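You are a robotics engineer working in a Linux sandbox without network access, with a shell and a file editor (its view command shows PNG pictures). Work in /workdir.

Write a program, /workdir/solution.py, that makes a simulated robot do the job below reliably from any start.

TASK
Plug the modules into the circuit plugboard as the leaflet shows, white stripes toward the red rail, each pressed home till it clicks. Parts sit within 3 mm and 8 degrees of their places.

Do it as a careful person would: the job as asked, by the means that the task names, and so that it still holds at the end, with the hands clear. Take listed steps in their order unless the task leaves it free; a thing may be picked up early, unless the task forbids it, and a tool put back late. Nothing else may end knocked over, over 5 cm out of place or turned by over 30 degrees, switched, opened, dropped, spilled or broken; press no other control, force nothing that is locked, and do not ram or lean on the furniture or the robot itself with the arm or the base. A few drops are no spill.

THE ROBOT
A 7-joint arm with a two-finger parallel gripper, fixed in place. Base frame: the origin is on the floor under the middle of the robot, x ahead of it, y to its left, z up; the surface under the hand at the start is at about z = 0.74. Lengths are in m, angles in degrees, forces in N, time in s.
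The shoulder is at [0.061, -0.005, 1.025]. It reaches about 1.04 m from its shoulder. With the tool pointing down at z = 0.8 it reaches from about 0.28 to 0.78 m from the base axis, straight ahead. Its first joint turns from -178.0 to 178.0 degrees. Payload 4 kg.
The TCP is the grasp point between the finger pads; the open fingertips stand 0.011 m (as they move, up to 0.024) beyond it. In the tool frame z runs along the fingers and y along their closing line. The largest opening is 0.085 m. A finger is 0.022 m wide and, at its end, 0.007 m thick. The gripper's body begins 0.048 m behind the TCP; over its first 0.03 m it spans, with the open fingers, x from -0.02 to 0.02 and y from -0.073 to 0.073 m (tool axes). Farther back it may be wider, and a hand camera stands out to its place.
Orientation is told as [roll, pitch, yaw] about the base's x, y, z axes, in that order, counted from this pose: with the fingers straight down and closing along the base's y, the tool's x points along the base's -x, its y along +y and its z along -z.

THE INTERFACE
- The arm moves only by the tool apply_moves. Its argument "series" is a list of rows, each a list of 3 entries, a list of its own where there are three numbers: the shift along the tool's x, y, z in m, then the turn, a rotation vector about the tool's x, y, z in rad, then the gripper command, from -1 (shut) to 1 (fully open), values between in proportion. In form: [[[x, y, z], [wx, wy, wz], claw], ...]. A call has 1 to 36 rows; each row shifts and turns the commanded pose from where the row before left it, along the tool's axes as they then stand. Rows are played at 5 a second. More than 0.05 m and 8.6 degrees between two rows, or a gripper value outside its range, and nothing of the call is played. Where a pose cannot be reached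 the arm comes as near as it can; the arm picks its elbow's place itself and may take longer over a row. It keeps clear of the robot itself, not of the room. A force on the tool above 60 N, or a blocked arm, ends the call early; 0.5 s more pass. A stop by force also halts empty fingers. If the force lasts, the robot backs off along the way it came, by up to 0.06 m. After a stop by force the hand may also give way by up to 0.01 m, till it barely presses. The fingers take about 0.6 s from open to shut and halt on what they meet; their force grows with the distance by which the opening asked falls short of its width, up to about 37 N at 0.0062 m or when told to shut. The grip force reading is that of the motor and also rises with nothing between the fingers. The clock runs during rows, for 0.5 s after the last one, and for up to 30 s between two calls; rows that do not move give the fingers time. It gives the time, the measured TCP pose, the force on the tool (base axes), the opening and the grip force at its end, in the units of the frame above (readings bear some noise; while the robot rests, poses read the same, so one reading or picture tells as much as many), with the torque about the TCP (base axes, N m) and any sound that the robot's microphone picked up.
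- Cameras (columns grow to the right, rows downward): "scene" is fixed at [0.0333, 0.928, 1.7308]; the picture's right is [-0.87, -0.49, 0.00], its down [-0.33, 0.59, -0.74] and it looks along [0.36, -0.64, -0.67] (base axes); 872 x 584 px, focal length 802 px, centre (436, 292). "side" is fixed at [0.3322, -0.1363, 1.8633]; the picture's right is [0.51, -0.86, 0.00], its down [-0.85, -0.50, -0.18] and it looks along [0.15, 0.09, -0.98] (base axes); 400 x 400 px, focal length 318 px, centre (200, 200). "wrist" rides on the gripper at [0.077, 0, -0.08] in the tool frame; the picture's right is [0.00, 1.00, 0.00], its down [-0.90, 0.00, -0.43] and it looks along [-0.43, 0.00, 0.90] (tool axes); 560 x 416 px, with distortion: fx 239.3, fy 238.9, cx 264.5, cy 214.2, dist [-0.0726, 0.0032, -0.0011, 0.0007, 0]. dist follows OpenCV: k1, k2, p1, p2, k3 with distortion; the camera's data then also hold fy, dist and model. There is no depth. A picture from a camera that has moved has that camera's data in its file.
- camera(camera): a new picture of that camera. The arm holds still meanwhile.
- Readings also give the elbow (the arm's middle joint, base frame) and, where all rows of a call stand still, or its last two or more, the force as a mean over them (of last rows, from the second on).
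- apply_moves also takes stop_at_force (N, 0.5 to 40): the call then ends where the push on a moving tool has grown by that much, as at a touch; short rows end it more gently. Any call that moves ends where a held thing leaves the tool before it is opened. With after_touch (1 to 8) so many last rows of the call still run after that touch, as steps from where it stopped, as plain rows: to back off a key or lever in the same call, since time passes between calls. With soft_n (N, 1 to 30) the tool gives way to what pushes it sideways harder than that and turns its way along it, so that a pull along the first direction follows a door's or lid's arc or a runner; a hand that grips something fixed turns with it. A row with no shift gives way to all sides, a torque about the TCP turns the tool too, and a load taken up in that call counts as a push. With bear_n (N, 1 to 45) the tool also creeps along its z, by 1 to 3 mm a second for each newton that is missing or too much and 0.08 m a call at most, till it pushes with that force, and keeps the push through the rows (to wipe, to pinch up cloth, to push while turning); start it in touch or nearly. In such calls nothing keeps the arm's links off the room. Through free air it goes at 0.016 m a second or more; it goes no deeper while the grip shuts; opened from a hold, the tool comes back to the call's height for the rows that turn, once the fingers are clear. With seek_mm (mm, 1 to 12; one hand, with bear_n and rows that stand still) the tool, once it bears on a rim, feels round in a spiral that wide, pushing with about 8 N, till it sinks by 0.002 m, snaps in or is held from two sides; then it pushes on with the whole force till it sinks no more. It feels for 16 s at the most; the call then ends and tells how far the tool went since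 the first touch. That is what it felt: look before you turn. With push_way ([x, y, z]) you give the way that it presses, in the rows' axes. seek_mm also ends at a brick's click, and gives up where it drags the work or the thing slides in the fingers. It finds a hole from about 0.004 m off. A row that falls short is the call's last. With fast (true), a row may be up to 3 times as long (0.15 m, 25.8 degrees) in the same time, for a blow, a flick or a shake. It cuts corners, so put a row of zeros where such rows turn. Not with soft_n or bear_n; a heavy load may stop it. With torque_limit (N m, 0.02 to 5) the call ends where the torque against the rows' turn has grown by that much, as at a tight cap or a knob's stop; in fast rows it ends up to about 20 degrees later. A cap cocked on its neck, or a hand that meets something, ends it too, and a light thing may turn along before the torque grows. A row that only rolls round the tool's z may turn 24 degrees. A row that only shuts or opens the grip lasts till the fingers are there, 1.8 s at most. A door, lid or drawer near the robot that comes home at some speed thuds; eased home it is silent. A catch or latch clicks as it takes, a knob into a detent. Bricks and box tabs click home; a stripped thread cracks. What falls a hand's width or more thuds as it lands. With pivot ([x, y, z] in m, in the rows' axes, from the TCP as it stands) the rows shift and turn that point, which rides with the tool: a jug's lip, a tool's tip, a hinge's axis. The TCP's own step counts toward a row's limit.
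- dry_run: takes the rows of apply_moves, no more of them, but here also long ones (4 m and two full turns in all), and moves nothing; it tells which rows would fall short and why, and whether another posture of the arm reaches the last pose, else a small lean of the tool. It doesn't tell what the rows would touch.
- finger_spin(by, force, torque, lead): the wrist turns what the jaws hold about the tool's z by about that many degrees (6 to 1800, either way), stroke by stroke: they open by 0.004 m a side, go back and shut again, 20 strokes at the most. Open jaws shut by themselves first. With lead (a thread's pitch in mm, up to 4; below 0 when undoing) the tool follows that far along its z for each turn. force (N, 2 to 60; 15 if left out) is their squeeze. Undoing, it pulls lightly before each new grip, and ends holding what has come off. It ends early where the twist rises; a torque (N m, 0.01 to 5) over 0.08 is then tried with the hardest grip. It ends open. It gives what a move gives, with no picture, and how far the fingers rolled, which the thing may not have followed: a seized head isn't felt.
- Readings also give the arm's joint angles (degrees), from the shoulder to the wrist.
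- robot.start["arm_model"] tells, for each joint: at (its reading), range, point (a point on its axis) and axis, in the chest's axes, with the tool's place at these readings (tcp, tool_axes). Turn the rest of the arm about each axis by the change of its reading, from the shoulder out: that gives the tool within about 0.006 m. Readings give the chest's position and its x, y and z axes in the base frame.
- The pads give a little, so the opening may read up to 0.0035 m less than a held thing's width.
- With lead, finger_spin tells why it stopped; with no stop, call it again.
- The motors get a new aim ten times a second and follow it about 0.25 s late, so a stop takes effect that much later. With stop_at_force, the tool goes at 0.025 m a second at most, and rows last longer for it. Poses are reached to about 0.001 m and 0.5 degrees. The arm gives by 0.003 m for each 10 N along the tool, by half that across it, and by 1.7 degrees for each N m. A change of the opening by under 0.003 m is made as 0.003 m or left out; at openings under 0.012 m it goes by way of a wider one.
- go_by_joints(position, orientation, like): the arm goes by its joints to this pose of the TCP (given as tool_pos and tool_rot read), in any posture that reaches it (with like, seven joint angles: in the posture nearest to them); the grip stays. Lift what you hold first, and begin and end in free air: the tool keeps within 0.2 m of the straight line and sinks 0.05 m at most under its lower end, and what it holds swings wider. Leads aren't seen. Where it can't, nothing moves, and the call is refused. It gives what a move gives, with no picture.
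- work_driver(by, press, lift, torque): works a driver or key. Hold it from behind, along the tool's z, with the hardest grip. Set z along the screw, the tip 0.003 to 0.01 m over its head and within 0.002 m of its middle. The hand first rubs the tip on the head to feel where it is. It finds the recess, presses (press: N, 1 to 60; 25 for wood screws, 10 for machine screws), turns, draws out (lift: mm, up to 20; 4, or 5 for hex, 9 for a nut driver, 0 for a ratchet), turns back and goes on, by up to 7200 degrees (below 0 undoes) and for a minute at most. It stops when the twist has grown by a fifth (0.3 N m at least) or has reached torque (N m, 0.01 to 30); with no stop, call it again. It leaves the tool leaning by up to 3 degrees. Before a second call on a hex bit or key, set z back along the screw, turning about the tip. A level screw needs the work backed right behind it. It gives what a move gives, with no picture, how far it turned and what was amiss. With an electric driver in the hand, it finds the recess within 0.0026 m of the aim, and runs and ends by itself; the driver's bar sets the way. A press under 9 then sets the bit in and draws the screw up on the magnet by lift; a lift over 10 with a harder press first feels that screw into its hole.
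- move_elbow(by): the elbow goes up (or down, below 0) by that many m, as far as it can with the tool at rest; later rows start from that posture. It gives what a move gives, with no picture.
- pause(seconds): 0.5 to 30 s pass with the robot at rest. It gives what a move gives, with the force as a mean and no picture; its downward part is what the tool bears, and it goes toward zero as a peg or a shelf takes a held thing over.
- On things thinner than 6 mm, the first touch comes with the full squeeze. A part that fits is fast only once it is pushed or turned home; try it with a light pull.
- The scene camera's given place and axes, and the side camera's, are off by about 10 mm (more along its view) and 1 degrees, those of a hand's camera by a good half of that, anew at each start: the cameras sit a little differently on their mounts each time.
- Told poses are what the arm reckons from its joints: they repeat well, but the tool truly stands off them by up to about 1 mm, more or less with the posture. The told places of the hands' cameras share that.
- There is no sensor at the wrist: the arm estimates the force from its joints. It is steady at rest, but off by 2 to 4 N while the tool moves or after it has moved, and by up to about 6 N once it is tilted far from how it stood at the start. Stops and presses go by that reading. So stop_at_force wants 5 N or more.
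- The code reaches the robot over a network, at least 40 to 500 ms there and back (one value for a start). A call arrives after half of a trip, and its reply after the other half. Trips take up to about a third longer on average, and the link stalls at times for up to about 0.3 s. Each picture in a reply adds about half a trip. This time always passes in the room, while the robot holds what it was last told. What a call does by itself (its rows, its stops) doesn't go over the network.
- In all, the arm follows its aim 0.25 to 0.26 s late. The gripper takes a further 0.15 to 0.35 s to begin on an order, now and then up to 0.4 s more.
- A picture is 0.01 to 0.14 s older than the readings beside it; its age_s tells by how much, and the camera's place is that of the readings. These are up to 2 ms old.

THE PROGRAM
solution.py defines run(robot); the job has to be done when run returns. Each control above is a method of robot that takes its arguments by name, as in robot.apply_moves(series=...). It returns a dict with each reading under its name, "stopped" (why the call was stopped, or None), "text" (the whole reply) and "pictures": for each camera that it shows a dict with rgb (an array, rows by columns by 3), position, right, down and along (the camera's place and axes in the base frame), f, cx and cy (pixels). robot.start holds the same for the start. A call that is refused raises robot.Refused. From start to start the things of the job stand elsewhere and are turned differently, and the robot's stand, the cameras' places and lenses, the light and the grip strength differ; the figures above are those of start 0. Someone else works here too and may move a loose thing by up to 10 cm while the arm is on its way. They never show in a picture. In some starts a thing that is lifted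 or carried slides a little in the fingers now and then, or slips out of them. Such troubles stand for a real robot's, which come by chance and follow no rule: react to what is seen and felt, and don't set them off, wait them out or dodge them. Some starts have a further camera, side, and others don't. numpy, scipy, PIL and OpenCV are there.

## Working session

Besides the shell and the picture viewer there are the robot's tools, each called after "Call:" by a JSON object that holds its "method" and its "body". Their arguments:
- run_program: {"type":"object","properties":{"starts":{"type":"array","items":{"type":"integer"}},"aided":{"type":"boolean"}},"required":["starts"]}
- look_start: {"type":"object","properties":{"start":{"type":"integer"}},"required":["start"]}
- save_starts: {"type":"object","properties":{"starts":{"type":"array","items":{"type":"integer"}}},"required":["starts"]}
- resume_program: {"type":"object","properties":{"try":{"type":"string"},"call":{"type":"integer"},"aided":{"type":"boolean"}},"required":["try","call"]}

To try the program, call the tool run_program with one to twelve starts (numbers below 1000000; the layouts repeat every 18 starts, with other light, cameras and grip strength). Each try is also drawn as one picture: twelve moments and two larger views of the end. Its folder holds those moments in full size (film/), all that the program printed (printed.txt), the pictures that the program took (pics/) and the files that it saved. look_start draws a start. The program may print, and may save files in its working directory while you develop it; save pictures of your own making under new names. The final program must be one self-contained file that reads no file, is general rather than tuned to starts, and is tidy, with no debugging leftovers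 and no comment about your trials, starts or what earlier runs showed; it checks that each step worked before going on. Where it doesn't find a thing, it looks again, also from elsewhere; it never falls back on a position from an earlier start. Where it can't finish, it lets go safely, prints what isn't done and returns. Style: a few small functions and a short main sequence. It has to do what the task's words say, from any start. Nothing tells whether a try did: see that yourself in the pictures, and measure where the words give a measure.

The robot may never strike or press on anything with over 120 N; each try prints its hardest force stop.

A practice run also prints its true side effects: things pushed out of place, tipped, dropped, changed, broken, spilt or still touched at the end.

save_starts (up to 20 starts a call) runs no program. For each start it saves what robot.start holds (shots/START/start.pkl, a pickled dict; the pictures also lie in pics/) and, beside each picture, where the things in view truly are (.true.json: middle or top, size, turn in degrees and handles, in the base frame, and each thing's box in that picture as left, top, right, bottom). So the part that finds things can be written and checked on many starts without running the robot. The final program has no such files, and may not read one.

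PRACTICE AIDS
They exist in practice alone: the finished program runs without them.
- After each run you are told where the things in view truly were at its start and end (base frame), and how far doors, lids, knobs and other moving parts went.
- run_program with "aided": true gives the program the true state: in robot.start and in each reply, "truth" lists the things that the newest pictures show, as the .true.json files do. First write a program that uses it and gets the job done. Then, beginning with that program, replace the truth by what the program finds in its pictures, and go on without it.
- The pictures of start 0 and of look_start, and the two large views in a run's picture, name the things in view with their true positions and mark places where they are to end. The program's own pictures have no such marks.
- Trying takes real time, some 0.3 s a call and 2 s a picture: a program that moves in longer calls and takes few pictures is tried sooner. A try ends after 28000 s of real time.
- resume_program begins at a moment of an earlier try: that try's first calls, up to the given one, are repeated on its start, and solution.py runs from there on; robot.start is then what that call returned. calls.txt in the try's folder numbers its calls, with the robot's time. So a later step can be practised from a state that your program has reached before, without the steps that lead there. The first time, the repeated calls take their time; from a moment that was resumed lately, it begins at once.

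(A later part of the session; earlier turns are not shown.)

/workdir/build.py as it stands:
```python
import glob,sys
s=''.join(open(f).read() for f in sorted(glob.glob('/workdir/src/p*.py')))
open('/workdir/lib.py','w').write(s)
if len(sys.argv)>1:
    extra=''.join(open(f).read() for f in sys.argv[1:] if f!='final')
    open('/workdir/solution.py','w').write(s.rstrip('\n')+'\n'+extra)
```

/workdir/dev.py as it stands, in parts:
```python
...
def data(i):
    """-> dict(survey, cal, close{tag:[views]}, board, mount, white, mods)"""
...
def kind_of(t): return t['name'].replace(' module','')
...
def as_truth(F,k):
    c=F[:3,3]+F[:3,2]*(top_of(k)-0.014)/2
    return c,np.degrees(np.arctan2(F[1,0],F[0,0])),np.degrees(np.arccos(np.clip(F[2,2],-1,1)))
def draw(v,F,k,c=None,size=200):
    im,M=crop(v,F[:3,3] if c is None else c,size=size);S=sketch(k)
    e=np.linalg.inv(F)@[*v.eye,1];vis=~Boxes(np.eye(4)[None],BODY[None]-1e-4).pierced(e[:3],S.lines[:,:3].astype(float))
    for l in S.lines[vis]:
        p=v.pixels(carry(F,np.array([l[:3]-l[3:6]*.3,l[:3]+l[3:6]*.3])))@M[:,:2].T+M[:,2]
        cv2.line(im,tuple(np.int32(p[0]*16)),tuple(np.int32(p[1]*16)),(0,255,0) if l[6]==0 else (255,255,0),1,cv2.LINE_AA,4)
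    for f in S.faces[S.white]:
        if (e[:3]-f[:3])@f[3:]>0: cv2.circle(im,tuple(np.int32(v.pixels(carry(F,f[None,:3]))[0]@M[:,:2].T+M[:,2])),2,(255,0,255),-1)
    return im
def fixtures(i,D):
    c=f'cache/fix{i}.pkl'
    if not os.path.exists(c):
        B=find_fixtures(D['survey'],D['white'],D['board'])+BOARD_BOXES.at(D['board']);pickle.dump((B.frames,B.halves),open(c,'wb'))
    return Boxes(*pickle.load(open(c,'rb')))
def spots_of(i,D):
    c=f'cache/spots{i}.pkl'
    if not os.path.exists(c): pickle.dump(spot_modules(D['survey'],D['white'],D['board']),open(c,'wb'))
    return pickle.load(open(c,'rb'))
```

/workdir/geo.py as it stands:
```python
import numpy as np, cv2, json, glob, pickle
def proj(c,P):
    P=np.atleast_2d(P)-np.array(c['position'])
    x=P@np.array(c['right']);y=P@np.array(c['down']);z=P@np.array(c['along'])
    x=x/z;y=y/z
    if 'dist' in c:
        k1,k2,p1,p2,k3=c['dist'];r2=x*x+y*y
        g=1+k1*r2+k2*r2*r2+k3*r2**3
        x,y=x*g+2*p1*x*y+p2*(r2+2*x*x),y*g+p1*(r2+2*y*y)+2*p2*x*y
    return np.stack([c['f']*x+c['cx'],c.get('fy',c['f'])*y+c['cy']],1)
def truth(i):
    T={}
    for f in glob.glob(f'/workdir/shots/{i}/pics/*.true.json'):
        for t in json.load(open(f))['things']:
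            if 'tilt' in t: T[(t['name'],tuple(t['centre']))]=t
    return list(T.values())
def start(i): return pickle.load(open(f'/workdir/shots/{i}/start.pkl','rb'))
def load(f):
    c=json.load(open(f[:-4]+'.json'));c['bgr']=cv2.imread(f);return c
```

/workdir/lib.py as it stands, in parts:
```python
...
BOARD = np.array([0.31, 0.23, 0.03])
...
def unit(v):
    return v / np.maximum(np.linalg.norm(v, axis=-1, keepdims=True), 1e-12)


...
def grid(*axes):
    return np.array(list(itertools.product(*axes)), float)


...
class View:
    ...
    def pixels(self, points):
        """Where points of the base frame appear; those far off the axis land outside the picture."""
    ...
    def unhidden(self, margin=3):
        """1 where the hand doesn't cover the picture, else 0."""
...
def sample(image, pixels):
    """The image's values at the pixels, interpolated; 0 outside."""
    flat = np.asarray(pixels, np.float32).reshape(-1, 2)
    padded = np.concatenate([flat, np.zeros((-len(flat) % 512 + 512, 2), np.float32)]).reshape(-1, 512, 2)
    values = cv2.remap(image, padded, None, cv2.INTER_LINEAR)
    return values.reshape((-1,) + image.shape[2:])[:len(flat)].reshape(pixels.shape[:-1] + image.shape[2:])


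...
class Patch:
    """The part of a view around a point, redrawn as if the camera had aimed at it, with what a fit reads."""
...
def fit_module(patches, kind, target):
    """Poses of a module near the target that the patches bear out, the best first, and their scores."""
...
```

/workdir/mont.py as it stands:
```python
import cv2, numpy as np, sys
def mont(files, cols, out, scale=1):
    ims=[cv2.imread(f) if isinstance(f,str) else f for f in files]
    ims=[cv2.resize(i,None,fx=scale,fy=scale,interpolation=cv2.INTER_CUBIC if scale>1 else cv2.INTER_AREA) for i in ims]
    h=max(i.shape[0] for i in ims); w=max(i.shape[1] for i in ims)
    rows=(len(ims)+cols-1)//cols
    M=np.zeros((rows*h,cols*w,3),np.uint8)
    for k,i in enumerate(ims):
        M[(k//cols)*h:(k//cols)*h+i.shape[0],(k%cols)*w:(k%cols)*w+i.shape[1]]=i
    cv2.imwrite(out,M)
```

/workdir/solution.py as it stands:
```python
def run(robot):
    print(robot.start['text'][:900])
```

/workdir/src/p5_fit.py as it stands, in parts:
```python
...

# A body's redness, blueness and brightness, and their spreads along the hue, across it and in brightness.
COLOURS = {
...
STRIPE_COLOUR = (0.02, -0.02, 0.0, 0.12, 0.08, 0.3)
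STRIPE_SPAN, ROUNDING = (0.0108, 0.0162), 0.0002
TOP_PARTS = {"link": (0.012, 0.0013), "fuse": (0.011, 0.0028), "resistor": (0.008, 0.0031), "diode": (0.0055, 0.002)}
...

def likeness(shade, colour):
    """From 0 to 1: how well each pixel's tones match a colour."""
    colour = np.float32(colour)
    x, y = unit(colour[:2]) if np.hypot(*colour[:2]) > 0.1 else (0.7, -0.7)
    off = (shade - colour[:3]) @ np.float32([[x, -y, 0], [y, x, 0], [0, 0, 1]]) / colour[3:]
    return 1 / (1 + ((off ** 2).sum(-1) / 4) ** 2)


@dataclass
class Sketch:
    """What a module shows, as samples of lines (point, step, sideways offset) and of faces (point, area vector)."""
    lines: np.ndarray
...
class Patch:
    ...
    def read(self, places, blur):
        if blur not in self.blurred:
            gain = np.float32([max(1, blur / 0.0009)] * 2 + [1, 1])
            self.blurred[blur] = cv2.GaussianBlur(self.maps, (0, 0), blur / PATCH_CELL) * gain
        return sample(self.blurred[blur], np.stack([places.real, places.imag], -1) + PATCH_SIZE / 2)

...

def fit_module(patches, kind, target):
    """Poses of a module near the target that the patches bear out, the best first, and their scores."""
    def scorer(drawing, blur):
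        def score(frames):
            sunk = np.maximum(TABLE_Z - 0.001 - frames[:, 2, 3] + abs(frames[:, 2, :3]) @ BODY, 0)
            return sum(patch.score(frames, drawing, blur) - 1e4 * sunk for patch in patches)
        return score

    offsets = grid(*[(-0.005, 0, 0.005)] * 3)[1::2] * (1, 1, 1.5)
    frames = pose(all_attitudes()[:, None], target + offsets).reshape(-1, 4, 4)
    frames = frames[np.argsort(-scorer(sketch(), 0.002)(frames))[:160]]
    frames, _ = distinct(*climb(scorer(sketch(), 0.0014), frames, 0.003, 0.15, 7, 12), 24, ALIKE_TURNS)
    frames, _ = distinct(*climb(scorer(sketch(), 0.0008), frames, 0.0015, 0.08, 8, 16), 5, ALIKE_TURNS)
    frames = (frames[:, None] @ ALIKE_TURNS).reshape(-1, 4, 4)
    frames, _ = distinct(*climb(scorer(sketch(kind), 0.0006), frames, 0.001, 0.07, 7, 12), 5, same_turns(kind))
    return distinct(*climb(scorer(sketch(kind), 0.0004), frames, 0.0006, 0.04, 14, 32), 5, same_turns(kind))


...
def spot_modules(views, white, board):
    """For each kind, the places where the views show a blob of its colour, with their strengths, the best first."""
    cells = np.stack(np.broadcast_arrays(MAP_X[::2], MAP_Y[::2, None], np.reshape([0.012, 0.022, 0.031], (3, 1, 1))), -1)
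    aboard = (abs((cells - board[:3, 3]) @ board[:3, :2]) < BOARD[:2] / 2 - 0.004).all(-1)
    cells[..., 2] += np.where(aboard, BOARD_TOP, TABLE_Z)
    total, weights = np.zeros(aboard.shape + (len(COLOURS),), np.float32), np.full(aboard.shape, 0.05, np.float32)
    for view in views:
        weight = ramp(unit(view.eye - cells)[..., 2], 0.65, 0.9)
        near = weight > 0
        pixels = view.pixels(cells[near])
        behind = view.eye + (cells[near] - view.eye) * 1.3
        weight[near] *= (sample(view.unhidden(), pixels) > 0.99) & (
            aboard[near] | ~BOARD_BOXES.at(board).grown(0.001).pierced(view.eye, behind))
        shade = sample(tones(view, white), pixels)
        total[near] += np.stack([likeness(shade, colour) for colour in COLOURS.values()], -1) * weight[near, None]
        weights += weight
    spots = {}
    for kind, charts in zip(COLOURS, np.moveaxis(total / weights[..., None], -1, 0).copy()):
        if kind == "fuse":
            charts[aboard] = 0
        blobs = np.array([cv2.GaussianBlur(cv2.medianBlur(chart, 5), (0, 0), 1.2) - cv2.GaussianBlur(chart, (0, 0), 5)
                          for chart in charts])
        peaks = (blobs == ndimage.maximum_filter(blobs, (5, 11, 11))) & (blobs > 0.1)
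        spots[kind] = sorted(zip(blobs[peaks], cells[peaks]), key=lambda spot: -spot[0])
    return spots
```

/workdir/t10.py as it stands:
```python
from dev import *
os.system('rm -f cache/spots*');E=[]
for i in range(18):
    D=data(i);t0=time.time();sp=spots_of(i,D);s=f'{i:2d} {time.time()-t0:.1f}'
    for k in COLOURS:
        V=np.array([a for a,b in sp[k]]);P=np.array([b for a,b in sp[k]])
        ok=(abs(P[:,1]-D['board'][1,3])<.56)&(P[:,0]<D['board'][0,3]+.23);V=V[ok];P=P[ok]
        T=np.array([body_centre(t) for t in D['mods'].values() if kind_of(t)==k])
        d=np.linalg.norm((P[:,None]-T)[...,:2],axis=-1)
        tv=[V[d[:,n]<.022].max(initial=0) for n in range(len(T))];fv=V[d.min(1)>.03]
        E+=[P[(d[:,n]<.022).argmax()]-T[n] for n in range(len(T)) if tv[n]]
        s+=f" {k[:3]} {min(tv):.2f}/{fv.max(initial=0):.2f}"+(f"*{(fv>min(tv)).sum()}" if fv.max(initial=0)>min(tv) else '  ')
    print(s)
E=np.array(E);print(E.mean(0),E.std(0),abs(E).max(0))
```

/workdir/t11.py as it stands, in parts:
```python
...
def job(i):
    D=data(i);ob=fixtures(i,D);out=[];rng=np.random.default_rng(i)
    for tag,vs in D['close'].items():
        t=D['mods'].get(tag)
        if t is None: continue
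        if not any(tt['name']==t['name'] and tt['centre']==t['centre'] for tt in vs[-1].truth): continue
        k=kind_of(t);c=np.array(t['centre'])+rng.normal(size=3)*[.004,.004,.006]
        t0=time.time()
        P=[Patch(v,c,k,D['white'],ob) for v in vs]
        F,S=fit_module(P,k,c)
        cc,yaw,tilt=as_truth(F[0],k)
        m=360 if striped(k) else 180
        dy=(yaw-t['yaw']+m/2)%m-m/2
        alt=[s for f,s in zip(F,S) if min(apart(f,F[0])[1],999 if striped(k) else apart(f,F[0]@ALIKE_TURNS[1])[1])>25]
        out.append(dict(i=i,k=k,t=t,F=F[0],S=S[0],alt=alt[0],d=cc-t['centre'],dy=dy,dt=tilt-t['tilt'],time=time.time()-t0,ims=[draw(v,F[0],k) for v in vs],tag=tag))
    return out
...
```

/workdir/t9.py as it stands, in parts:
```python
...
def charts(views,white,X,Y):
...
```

View /workdir/v/a.png

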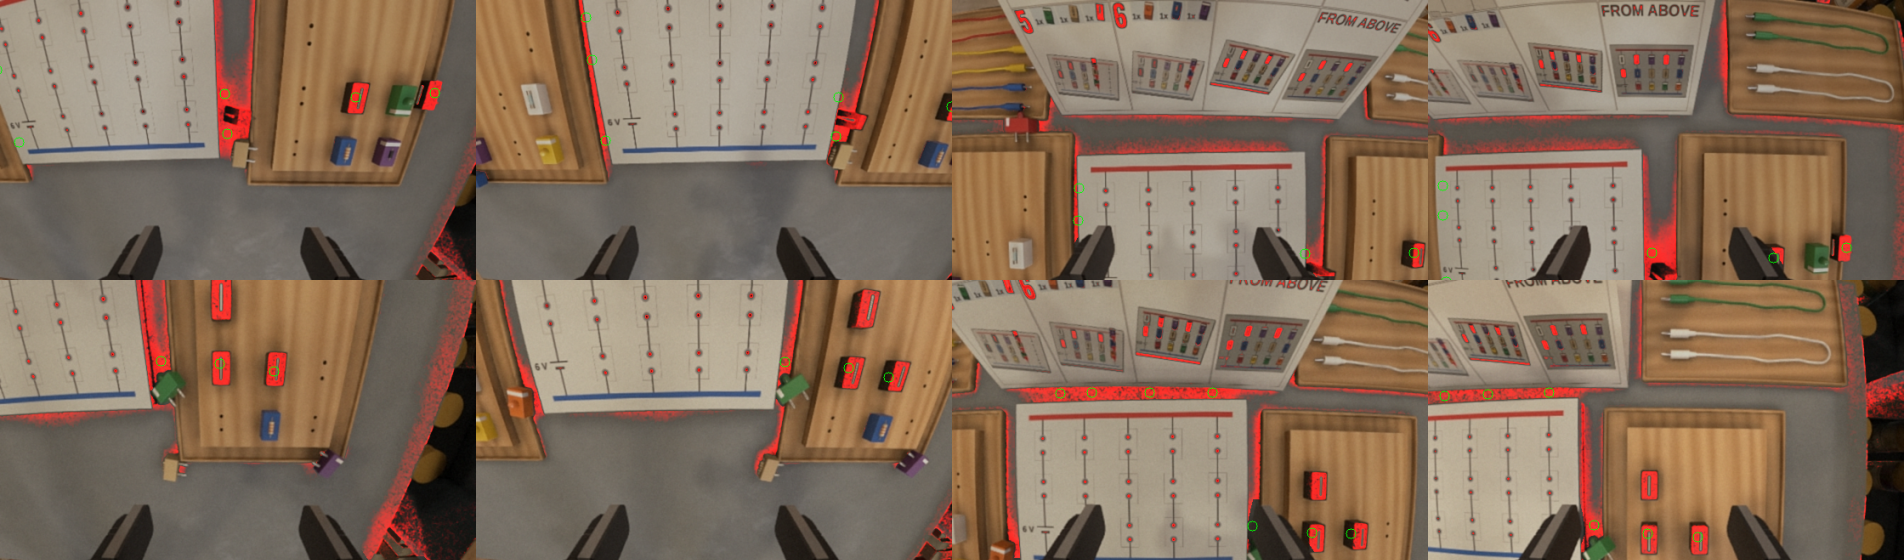

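```bash
cd /workdir && python3 - <<'E'
s=open('src/p5_fit.py').read()
a=s.index("# A body's redness");b=s.index('STRIPE_SPAN, ROUNDING')
s=s[:a]+'''# A body's redness and blueness, their spreads along and across the hue, and its range of brightness.
COLOURS = {
    "link": (0.05, 0.01, 0.15, 0.05, -4.0, -1.2), "fuse": (0.01, 0.0, 0.05, 0.025, -0.08, 1.0),
    "beige resistor": (0.145, -0.235, 0.055, 0.02, -0.35, 0.3), "blue resistor": (-0.29, 0.45, 0.15, 0.1, -1.2, 0.3),
    "diode": (0.3, 0.42, 0.14, 0.08, -1.3, 0.3), "red lamp": (0.85, -0.08, 0.2, 0.08, -1.0, 0.3),
    "yellow lamp": (0.17, -0.82, 0.2, 0.05, -0.7, 0.4), "green lamp": (-0.5, -0.41, 0.18, 0.09, -1.3, 0.3),
    "orange lamp": (0.56, -0.56, 0.13, 0.05, -0.6, 0.4),
}
STRIPE_COLOUR = (0.02, -0.02, 0.12, 0.08, -0.4, 1.0)
'''+s[b:]
a=s.index("def likeness");b=s.index('@dataclass\nclass Sketch')
s=s[:a]+'''def likeness(shade, colour):
    """From 0 to 1: how well each pixel's tones match a colour."""
    red, blue, along, across, darkest, lightest = colour
    x, y = unit(np.float32([red, blue]) if np.hypot(red, blue) > 0.1 else np.float32([1, -1]))
    red, blue, light = shade[..., 0] - red, shade[..., 1] - blue, shade[..., 2]
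    off = (((red * x + blue * y) / along) ** 2 + ((blue * x - red * y) / across) ** 2
           + ((light - np.clip(light, darkest, lightest)) / 0.12) ** 2)
    return 1 / (1 + (off / 4) ** 2)


'''+s[b:]
open('src/p5_fit.py','w').write(s)
E
python3 build.py; python3 t10.py | cut -c1-90; sed -i 's/k=kind_of(t);c=np.array(t\[.centre.\])+rng.*/k=kind_of(t);c=min((b for a,b in spots_of(i,D)[k]),key=lambda b:np.linalg.norm((b-body_centre(t))[:2]))/; s/dy=(yaw-t\[.yaw.\]+m\/2)%m-m\/2/dy=(yaw-t["yaw"]+m\/2)%m-m\/2 if abs(F[0][2,0])<.85 else 0/; s/alt=alt\[0\]/alt=(alt+[0])[0]/' t11.py; OMP_NUM_THREADS=1 python3 t11.py
```

```text
 0 0.5 lin 0.36/0.51*4 fus 0.49/0.49*1 bei 0.50/0.34   blu 0.44/0.31   dio 0.53/0.00   red
 1 0.5 lin 0.39/0.25   fus 0.55/0.37   bei 0.22/0.23*1 blu 0.43/0.35   dio 0.60/0.00   red
 2 0.5 lin 0.28/0.10   fus 0.51/0.44   bei 0.49/0.30   blu 0.48/0.35   dio 0.60/0.00   red
 3 0.5 lin 0.41/0.30   fus 0.48/0.43   bei 0.56/0.27   blu 0.47/0.47*1 dio 0.56/0.00   red
 4 0.5 lin 0.36/0.25   fus 0.48/0.42   bei 0.37/0.37   blu 0.47/0.34   dio 0.59/0.00   red
 5 0.5 lin 0.31/0.31*1 fus 0.56/0.40   bei 0.57/0.38   blu 0.47/0.17   dio 0.59/0.00   red
 6 0.5 lin 0.19/0.31*2 fus 0.48/0.39   bei 0.41/0.32   blu 0.52/0.41   dio 0.51/0.00   red
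 7 0.5 lin 0.39/0.15   fus 0.53/0.47   bei 0.30/0.31*1 blu 0.46/0.37   dio 0.59/0.00   red
 8 0.5 lin 0.30/0.47*1 fus 0.49/0.43   bei 0.50/0.35   blu 0.48/0.47   dio 0.50/0.00   red
 9 0.5 lin 0.30/0.34*1 fus 0.54/0.42   bei 0.42/0.32   blu 0.48/0.35   dio 0.60/0.00   red
10 0.5 lin 0.46/0.44   fus 0.55/0.43   bei 0.57/0.27   blu 0.51/0.42   dio 0.57/0.00   red
11 0.5 lin 0.40/0.14   fus 0.49/0.45   bei 0.47/0.28   blu 0.47/0.37   dio 0.61/0.00   red
12 0.5 lin 0.42/0.33   fus 0.49/0.49   bei 0.57/0.22   blu 0.49/0.27   dio 0.55/0.00   red
13 0.5 lin 0.00/0.41*3 fus 0.53/0.40   bei 0.44/0.46*1 blu 0.43/0.30   dio 0.53/0.00   red
14 0.5 lin 0.39/0.29   fus 0.51/0.49   bei 0.47/0.21   blu 0.47/0.32   dio 0.56/0.00   red
15 0.5 lin 0.37/0.48*2 fus 0.50/0.46   bei 0.51/0.27   blu 0.46/0.43   dio 0.56/0.00   red
16 0.5 lin 0.33/0.43*4 fus 0.57/0.44   bei 0.37/0.23   blu 0.41/0.44*1 dio 0.56/0.00   red
17 0.5 lin 0.36/0.19   fus 0.65/0.43   bei 0.48/0.38   blu 0.45/0.47*1 dio 0.59/0.00   red
[-0.0011  0.0006  0.0008] [0.0057 0.004  0.0066] [0.016 0.021 0.02 ]
BAD 0 link 172.0 59 [-7.1  4.2 -7.5] 6 -49 262 6
BAD 2 beige resistor 89.0 0 [-0.7 -1.3  0.3] -1 5 654 63
BAD 9 green lamp 90.0 0 [-0.9 -0.2 -0.4] 0 5 662 173
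BAD 13 link 90.0 73 [-37.1  26.   -7.2] -5 -57 204 10
BAD 16 beige resistor 90.0 0 [ 1.4  1.3 -0.7] 0 8 547 12
BAD 17 yellow lamp -90.0 0 [-0.5 -1.  -0.6] -1 8 600 152
175 181 [ -0.29  -0.06   0.07   0.01   1.03 603.76 116.87] [ 0.54  0.61  0.46  0.31  1.73 70.49 47.15] 344.5780351210135 0.6350413659659538/workdir/lib.py:737: RuntimeWarning: divide by zero encountered in divide
  way = 1 / (eyes - lines[:, :3])
/workdir/lib.py:739: RuntimeWarning: invalid value encountered in add
  enter, leave = middle - reach, middle + reach
```

```bash
cd /workdir && cat > t14.py <<'E'
from dev import *
ims=[]
for i,c in ((0,(.568,-.205,.759)),(13,(.653,-.135,.759))):
    D=data(i);ob=fixtures(i,D);vs=[v for t,v in D['close'].items() if t[1]==c][0]
    sv=sorted(D['survey'],key=lambda v:-unit(v.eye-c)[2])[:2]
    print([(round(float(a),2),b) for a,b in spots_of(i,D)['link']][:6])
    P=[Patch(v,np.array(c),'link',D['white'],ob) for v in vs]
    F,S=fit_module(P,'link',np.array(c));print(S,as_truth(F[0],'link'))
    for v in vs+sv:
        ims.append(np.uint8((draw(v,F[0],'link',c,192)/255)**.6*255))
    for v in vs+sv:
        p=Patch(v,np.array(c),'link',D['white'],ob);m=p.maps
        ims.append(np.uint8(np.clip(np.dstack([np.hypot(m[...,0],m[...,1])*255]*2+[(m[...,2]+.35)*200]),0,255)))
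mont(ims,10,'v/a.png')
E
python3 t14.py
```

```text
[(0.51, array([0.636, 0.148, 0.752])), (0.49, array([ 0.608, -0.464,  0.762])), (0.49, array([0.568, 0.148, 0.752])), (0.48, array([0.536, 0.148, 0.752])), (0.45, array([0.596, 0.684, 0.762])), (0.44, array([ 0.552, -0.208,  0.752]))]
[540.5267 431.8109 380.0537 373.2617 314.2898] (array([ 0.5677, -0.205 ,  0.759 ]), np.float64(172.083845749211), np.float64(60.24948058318396))
[(0.52, array([ 0.552, -0.528,  0.762])), (0.44, array([ 0.836, -0.192,  0.752])), (0.42, array([0.516, 0.696, 0.762])), (0.41, array([ 0.628, -0.112,  0.752])), (0.4, array([0.608, 0.712, 0.752])), (0.39, array([ 0.728, -0.528,  0.771]))]
[450.276  277.8882 253.9575 252.6136] (array([ 0.6526, -0.1353,  0.7602]), np.float64(85.75174367207205), np.float64(74.45901278170804))
```

View /workdir/v/a.png

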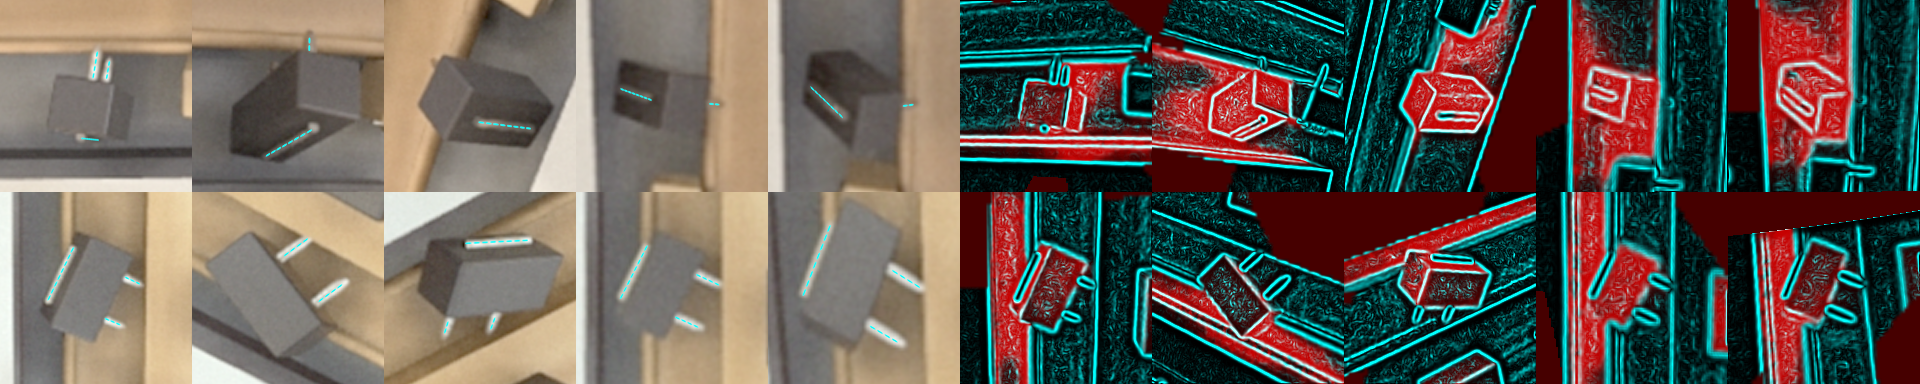

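```bash
cd /workdir && sed -i 's/BODY\[None\]-1e-4/BODY[None]-4e-4/' dev.py && python3 - <<'E'
s=open('src/p5_fit.py').read()
s=s.replace('''    aboard = (abs((cells - board[:3, 3]) @ board[:3, :2]) < BOARD[:2] / 2 - 0.004).all(-1)
''','''    beyond = (abs((cells - board[:3, 3]) @ board[:3, :2]) - BOARD[:2] / 2).max(-1)
    aboard = beyond < 0
''')
s=s.replace('''        if kind == "fuse":
            charts[aboard] = 0
''','''        charts[(beyond < 0.009) & ((beyond > -0.004) | (kind == "fuse"))] = 0
''')
s=s.replace("way = 1 / (eyes - lines[:, :3])","way = 1 / (eyes - lines[:, :3] + 1e-12)")
s=s.replace("def fit_module(patches, kind, target):","def fit_module(patches, kind, target, wide=False):")
s=s.replace("    offsets = grid(*[(-0.005, 0, 0.005)] * 3)[1::2] * (1, 1, 1.5)\n","""    ticks = (-0.012, -0.006, 0, 0.006, 0.012) if wide else (-0.005, 0, 0.005)
    offsets = grid(ticks, ticks, (-0.008, 0, 0.008))[1::2]
""")
open('src/p5_fit.py','w').write(s)
E
python3 build.py; python3 t10.py | cut -c1-62 | grep -E '\*|\['; cat > t15.py <<'E'
from dev import *
from multiprocessing import Pool
cv2.setNumThreads(1)
def best_views(views,c,n):
    q=[unit(v.eye-c)[2]**2/np.linalg.norm(v.eye-c)*sample(v.unhidden(),v.pixels(c+grid(*[(-.015,.015)]*2,[0]))).mean()**2 for v in views]
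    return [views[j] for j in np.argsort(q)[::-1][:n] if q[j]>0]
def job(i):
    D=data(i);ob=fixtures(i,D);sp=spots_of(i,D);out=[];t0=time.time()
    for k in COLOURS:
        T=[t for t in D['mods'].values() if kind_of(t)==k]
        c=[(a,b) for a,b in sp[k] if abs(b[1]-D['board'][1,3])<.56 and b[0]<D['board'][0,3]+.25]
        for a,b in c[:len(T)+4]:
            vs=best_views(D['survey']+D['cal'],b,3)
            F,S=fit_module([Patch(v,b,k,D['white'],ob) for v in vs],k,b,True)
            cc,yaw,tilt=as_truth(F[0],k);t=min(T,key=lambda t:np.linalg.norm(cc-t['centre']))
            out.append((i,k,a,S[0],np.linalg.norm(cc-t['centre']),tilt-t['tilt'],tuple(t['centre']),len(vs),F[0]))
    return out,time.time()-t0,D['mods']
with Pool(2) as p: R=p.map(job,range(18),1)
pickle.dump(R,open('cache/sv.pkl','wb'))
for out,t,M in R:
    s=f'{out[0][0]} {t:.0f}s'
    for k in COLOURS:
        tr=[max([o[3] for o in out if o[1]==k and o[6]==c and o[4]<.012],default=0) for (n,c),m in M.items() if kind_of(m)==k]
        fa=max([o[3] for o in out if o[1]==k and o[4]>.025],default=0)
        s+=f' {k[:3]} {min(tr):.0f}/{fa:.0f}'+'*'*int(fa>=min(tr))
    bad=sum(1 for (n,c) in M if not any(o[6]==c and o[4]<.003 and abs(o[5])<12 for o in out))
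    print(s,'imprecise',bad)
E
OMP_NUM_THREADS=1 python3 t15.py
```

```text
 0 0.6 lin 0.36/0.42*2 fus 0.49/0.49*1 bei 0.50/0.34   blu 0.4
 1 0.5 lin 0.39/0.24   fus 0.55/0.37   bei 0.22/0.23*1 blu 0.4
 6 0.5 lin 0.19/0.30*2 fus 0.48/0.39   bei 0.41/0.32   blu 0.5
 7 0.5 lin 0.39/0.15   fus 0.53/0.47   bei 0.30/0.31*1 blu 0.4
 8 0.5 lin 0.30/0.46*3 fus 0.49/0.43   bei 0.50/0.35   blu 0.4
 9 0.5 lin 0.30/0.34*1 fus 0.54/0.42   bei 0.42/0.32   blu 0.4
13 0.5 lin 0.26/0.10   fus 0.53/0.40   bei 0.44/0.46*1 blu 0.4
15 0.5 lin 0.37/0.40*2 fus 0.50/0.46   bei 0.51/0.27   blu 0.4
[-0.0012  0.0006  0.0009] [0.0057 0.004  0.0066] [0.016 0.021 
0 28s lin 440/321 fus 571/458 bei 484/276 blu 472/266 dio 500/0 red 505/0 yel 535/238 gre 602/0 ora 393/0 imprecise 0
1 28s lin 412/256 fus 431/432* bei 277/221 blu 456/137 dio 383/0 red 549/0 yel 496/0 gre 412/0 ora 444/0 imprecise 2
2 28s lin 239/0 fus 635/406 bei 342/256 blu 474/333 dio 472/0 red 573/0 yel 576/197 gre 601/0 ora 490/0 imprecise 0
3 28s lin 474/239 fus 630/399 bei 426/253 blu 531/327 dio 572/0 red 585/0 yel 544/0 gre 527/0 ora 603/0 imprecise 0
4 30s lin 309/242 fus 594/380 bei 395/297 blu 423/290 dio 501/0 red 522/0 yel 556/209 gre 475/0 ora 530/0 imprecise 0
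5 26s lin 360/184 fus 564/371 bei 414/241 blu 413/264 dio 514/0 red 565/0 yel 539/0 gre 506/0 ora 447/0 imprecise 0
6 31s lin 283/209 fus 594/290 bei 389/262 blu 459/276 dio 487/0 red 521/0 yel 541/191 gre 562/0 ora 514/0 imprecise 0
7 26s lin 427/173 fus 583/448 bei 467/212 blu 470/159 dio 560/0 red 501/0 yel 555/0 gre 548/0 ora 532/0 imprecise 0
8 31s lin 425/381 fus 643/431 bei 241/341* blu 486/282 dio 585/0 red 567/0 yel 536/198 gre 588/0 ora 516/0 imprecise 0
9 25s lin 338/260 fus 583/409 bei 443/276 blu 497/147 dio 447/0 red 560/0 yel 547/0 gre 620/0 ora 527/0 imprecise 0
10 28s lin 478/295 fus 628/484 bei 450/304 blu 444/174 dio 599/0 red 517/307 yel 573/0 gre 522/0 ora 576/0 imprecise 0
11 30s lin 486/342 fus 598/449 bei 428/295 blu 467/306 dio 582/0 red 609/359 yel 562/0 gre 561/0 ora 557/0 imprecise 0
12 33s lin 440/296 fus 598/471 bei 402/204 blu 396/233 dio 571/0 red 582/253 yel 512/0 gre 565/0 ora 563/0 imprecise 1
13 28s lin 422/122 fus 478/340 bei 340/315 blu 506/321 dio 591/0 red 560/0 yel 545/176 gre 511/0 ora 521/87 imprecise 0
14 32s lin 448/208 fus 597/412 bei 314/216 blu 422/210 dio 529/0 red 579/261 yel 529/0 gre 504/0 ora 512/0 imprecise 0
15 31s lin 469/262 fus 557/403 bei 405/271 blu 442/236 dio 391/0 red 563/0 yel 552/101 gre 505/0 ora 537/0 imprecise 0
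16 27s lin 369/154 fus 448/411 bei 415/219 blu 413/161 dio 364/0 red 512/0 yel 499/0 gre 551/0 ora 393/0 imprecise 2
17 29s lin 438/133 fus 533/369 bei 447/277 blu 500/252 dio 510/0 red 514/0 yel 517/152 gre 551/0 ora 557/0 imprecise 0
```

```bash
cd /workdir && cat > t16.py <<'E'
from dev import *
R=pickle.load(open('cache/sv.pkl','rb'))
def best_views(views,c,n):
    q=[unit(v.eye-c)[2]**2/np.linalg.norm(v.eye-c)*sample(v.unhidden(),v.pixels(c+grid(*[(-.015,.015)]*2,[0]))).mean()**2 for v in views]
    return [views[j] for j in np.argsort(q)[::-1][:n] if q[j]>0]
A=[o for out,t,M in R for o in out];sel=[]
for k,n in (('fuse',5),('link',3),('beige resistor',3),('blue resistor',2),('red lamp',1)): sel+=sorted([o for o in A if o[1]==k and o[4]>.025],key=lambda o:-o[3])[:n]
best={}
for o in A:
    if o[4]<.012 and o[3]>best.get((o[0],o[6]),(0,0,0,0))[3]: best[o[0],o[6]]=o
sel+=sorted(best.values(),key=lambda o:o[3])[:6]
ims=[]
for o in sel:
    D=data(o[0]);vs=best_views(D['survey']+D['cal'],o[8][:3,3],3)
    for j,v in enumerate((vs*3)[:3]):
        im=draw(v,o[8],o[1],size=150)
        if j==0: cv2.putText(im,f'{o[0]} {o[1][:4]} {o[3]:.0f} {o[4]<.012}',(2,12),0,.42,(255,255,255))
        ims.append(im)
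mont(ims,12,'v/a.png')
E
python3 t16.py
```

```text
(no output)
```

View /workdir/v/a.png

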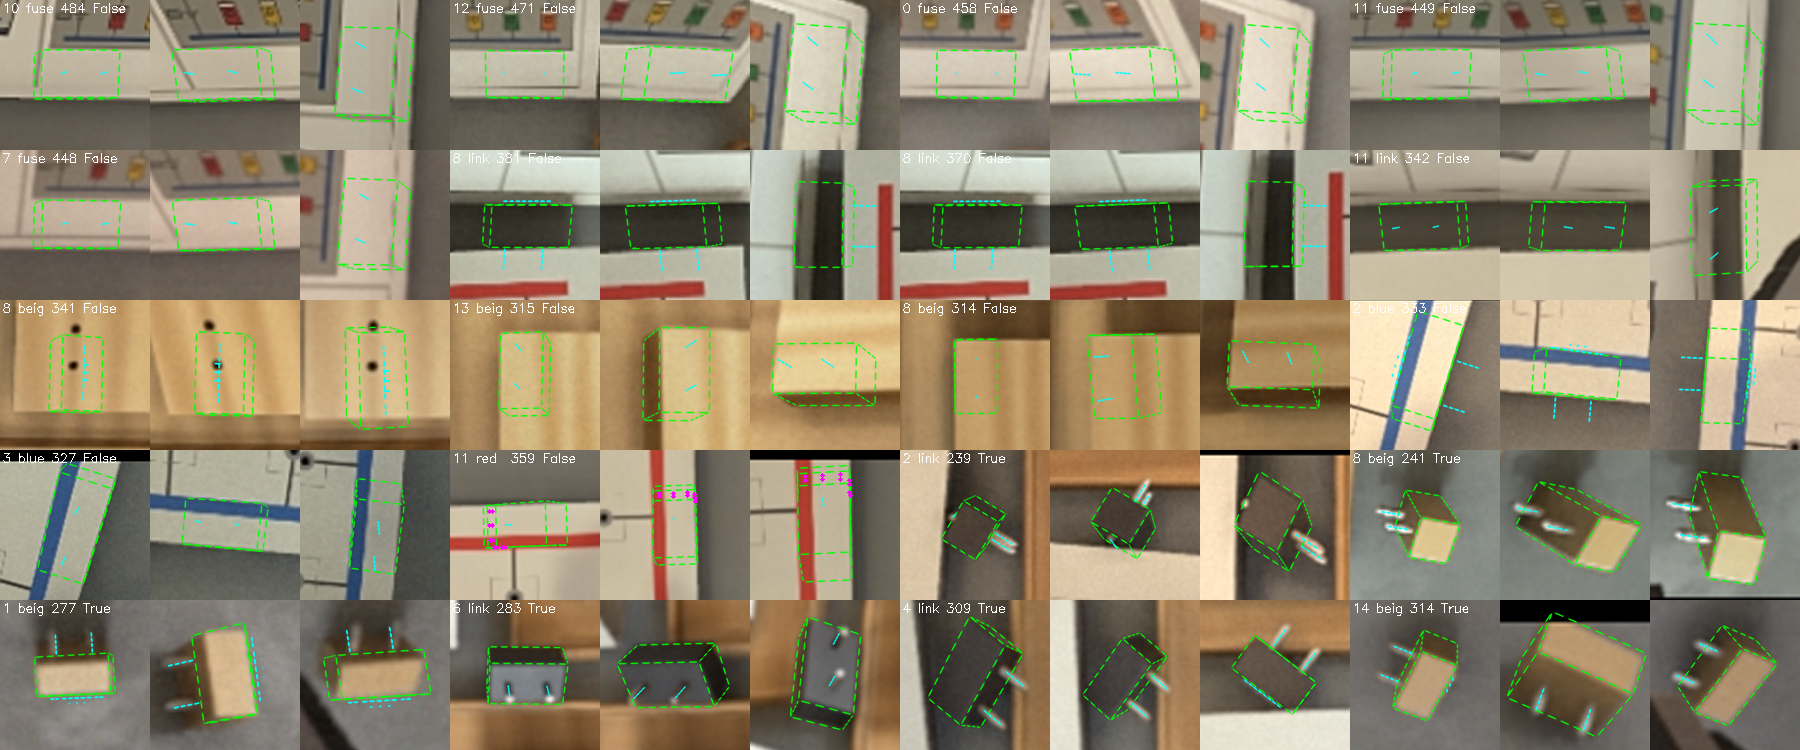

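```bash
cd /workdir && python3 - <<'E'
from mont import mont
import glob,cv2
f=sorted(glob.glob('runs/005_start0/pics/*wrist.png'))[1:]+sorted(glob.glob('runs/006_start0/pics/*wrist.png'))[1:]
print(len(f))
mont([cv2.imread(x)[120:416,130:400] for x in f[:21]],7,'v/a.png',1)
E
```

```text
50
```

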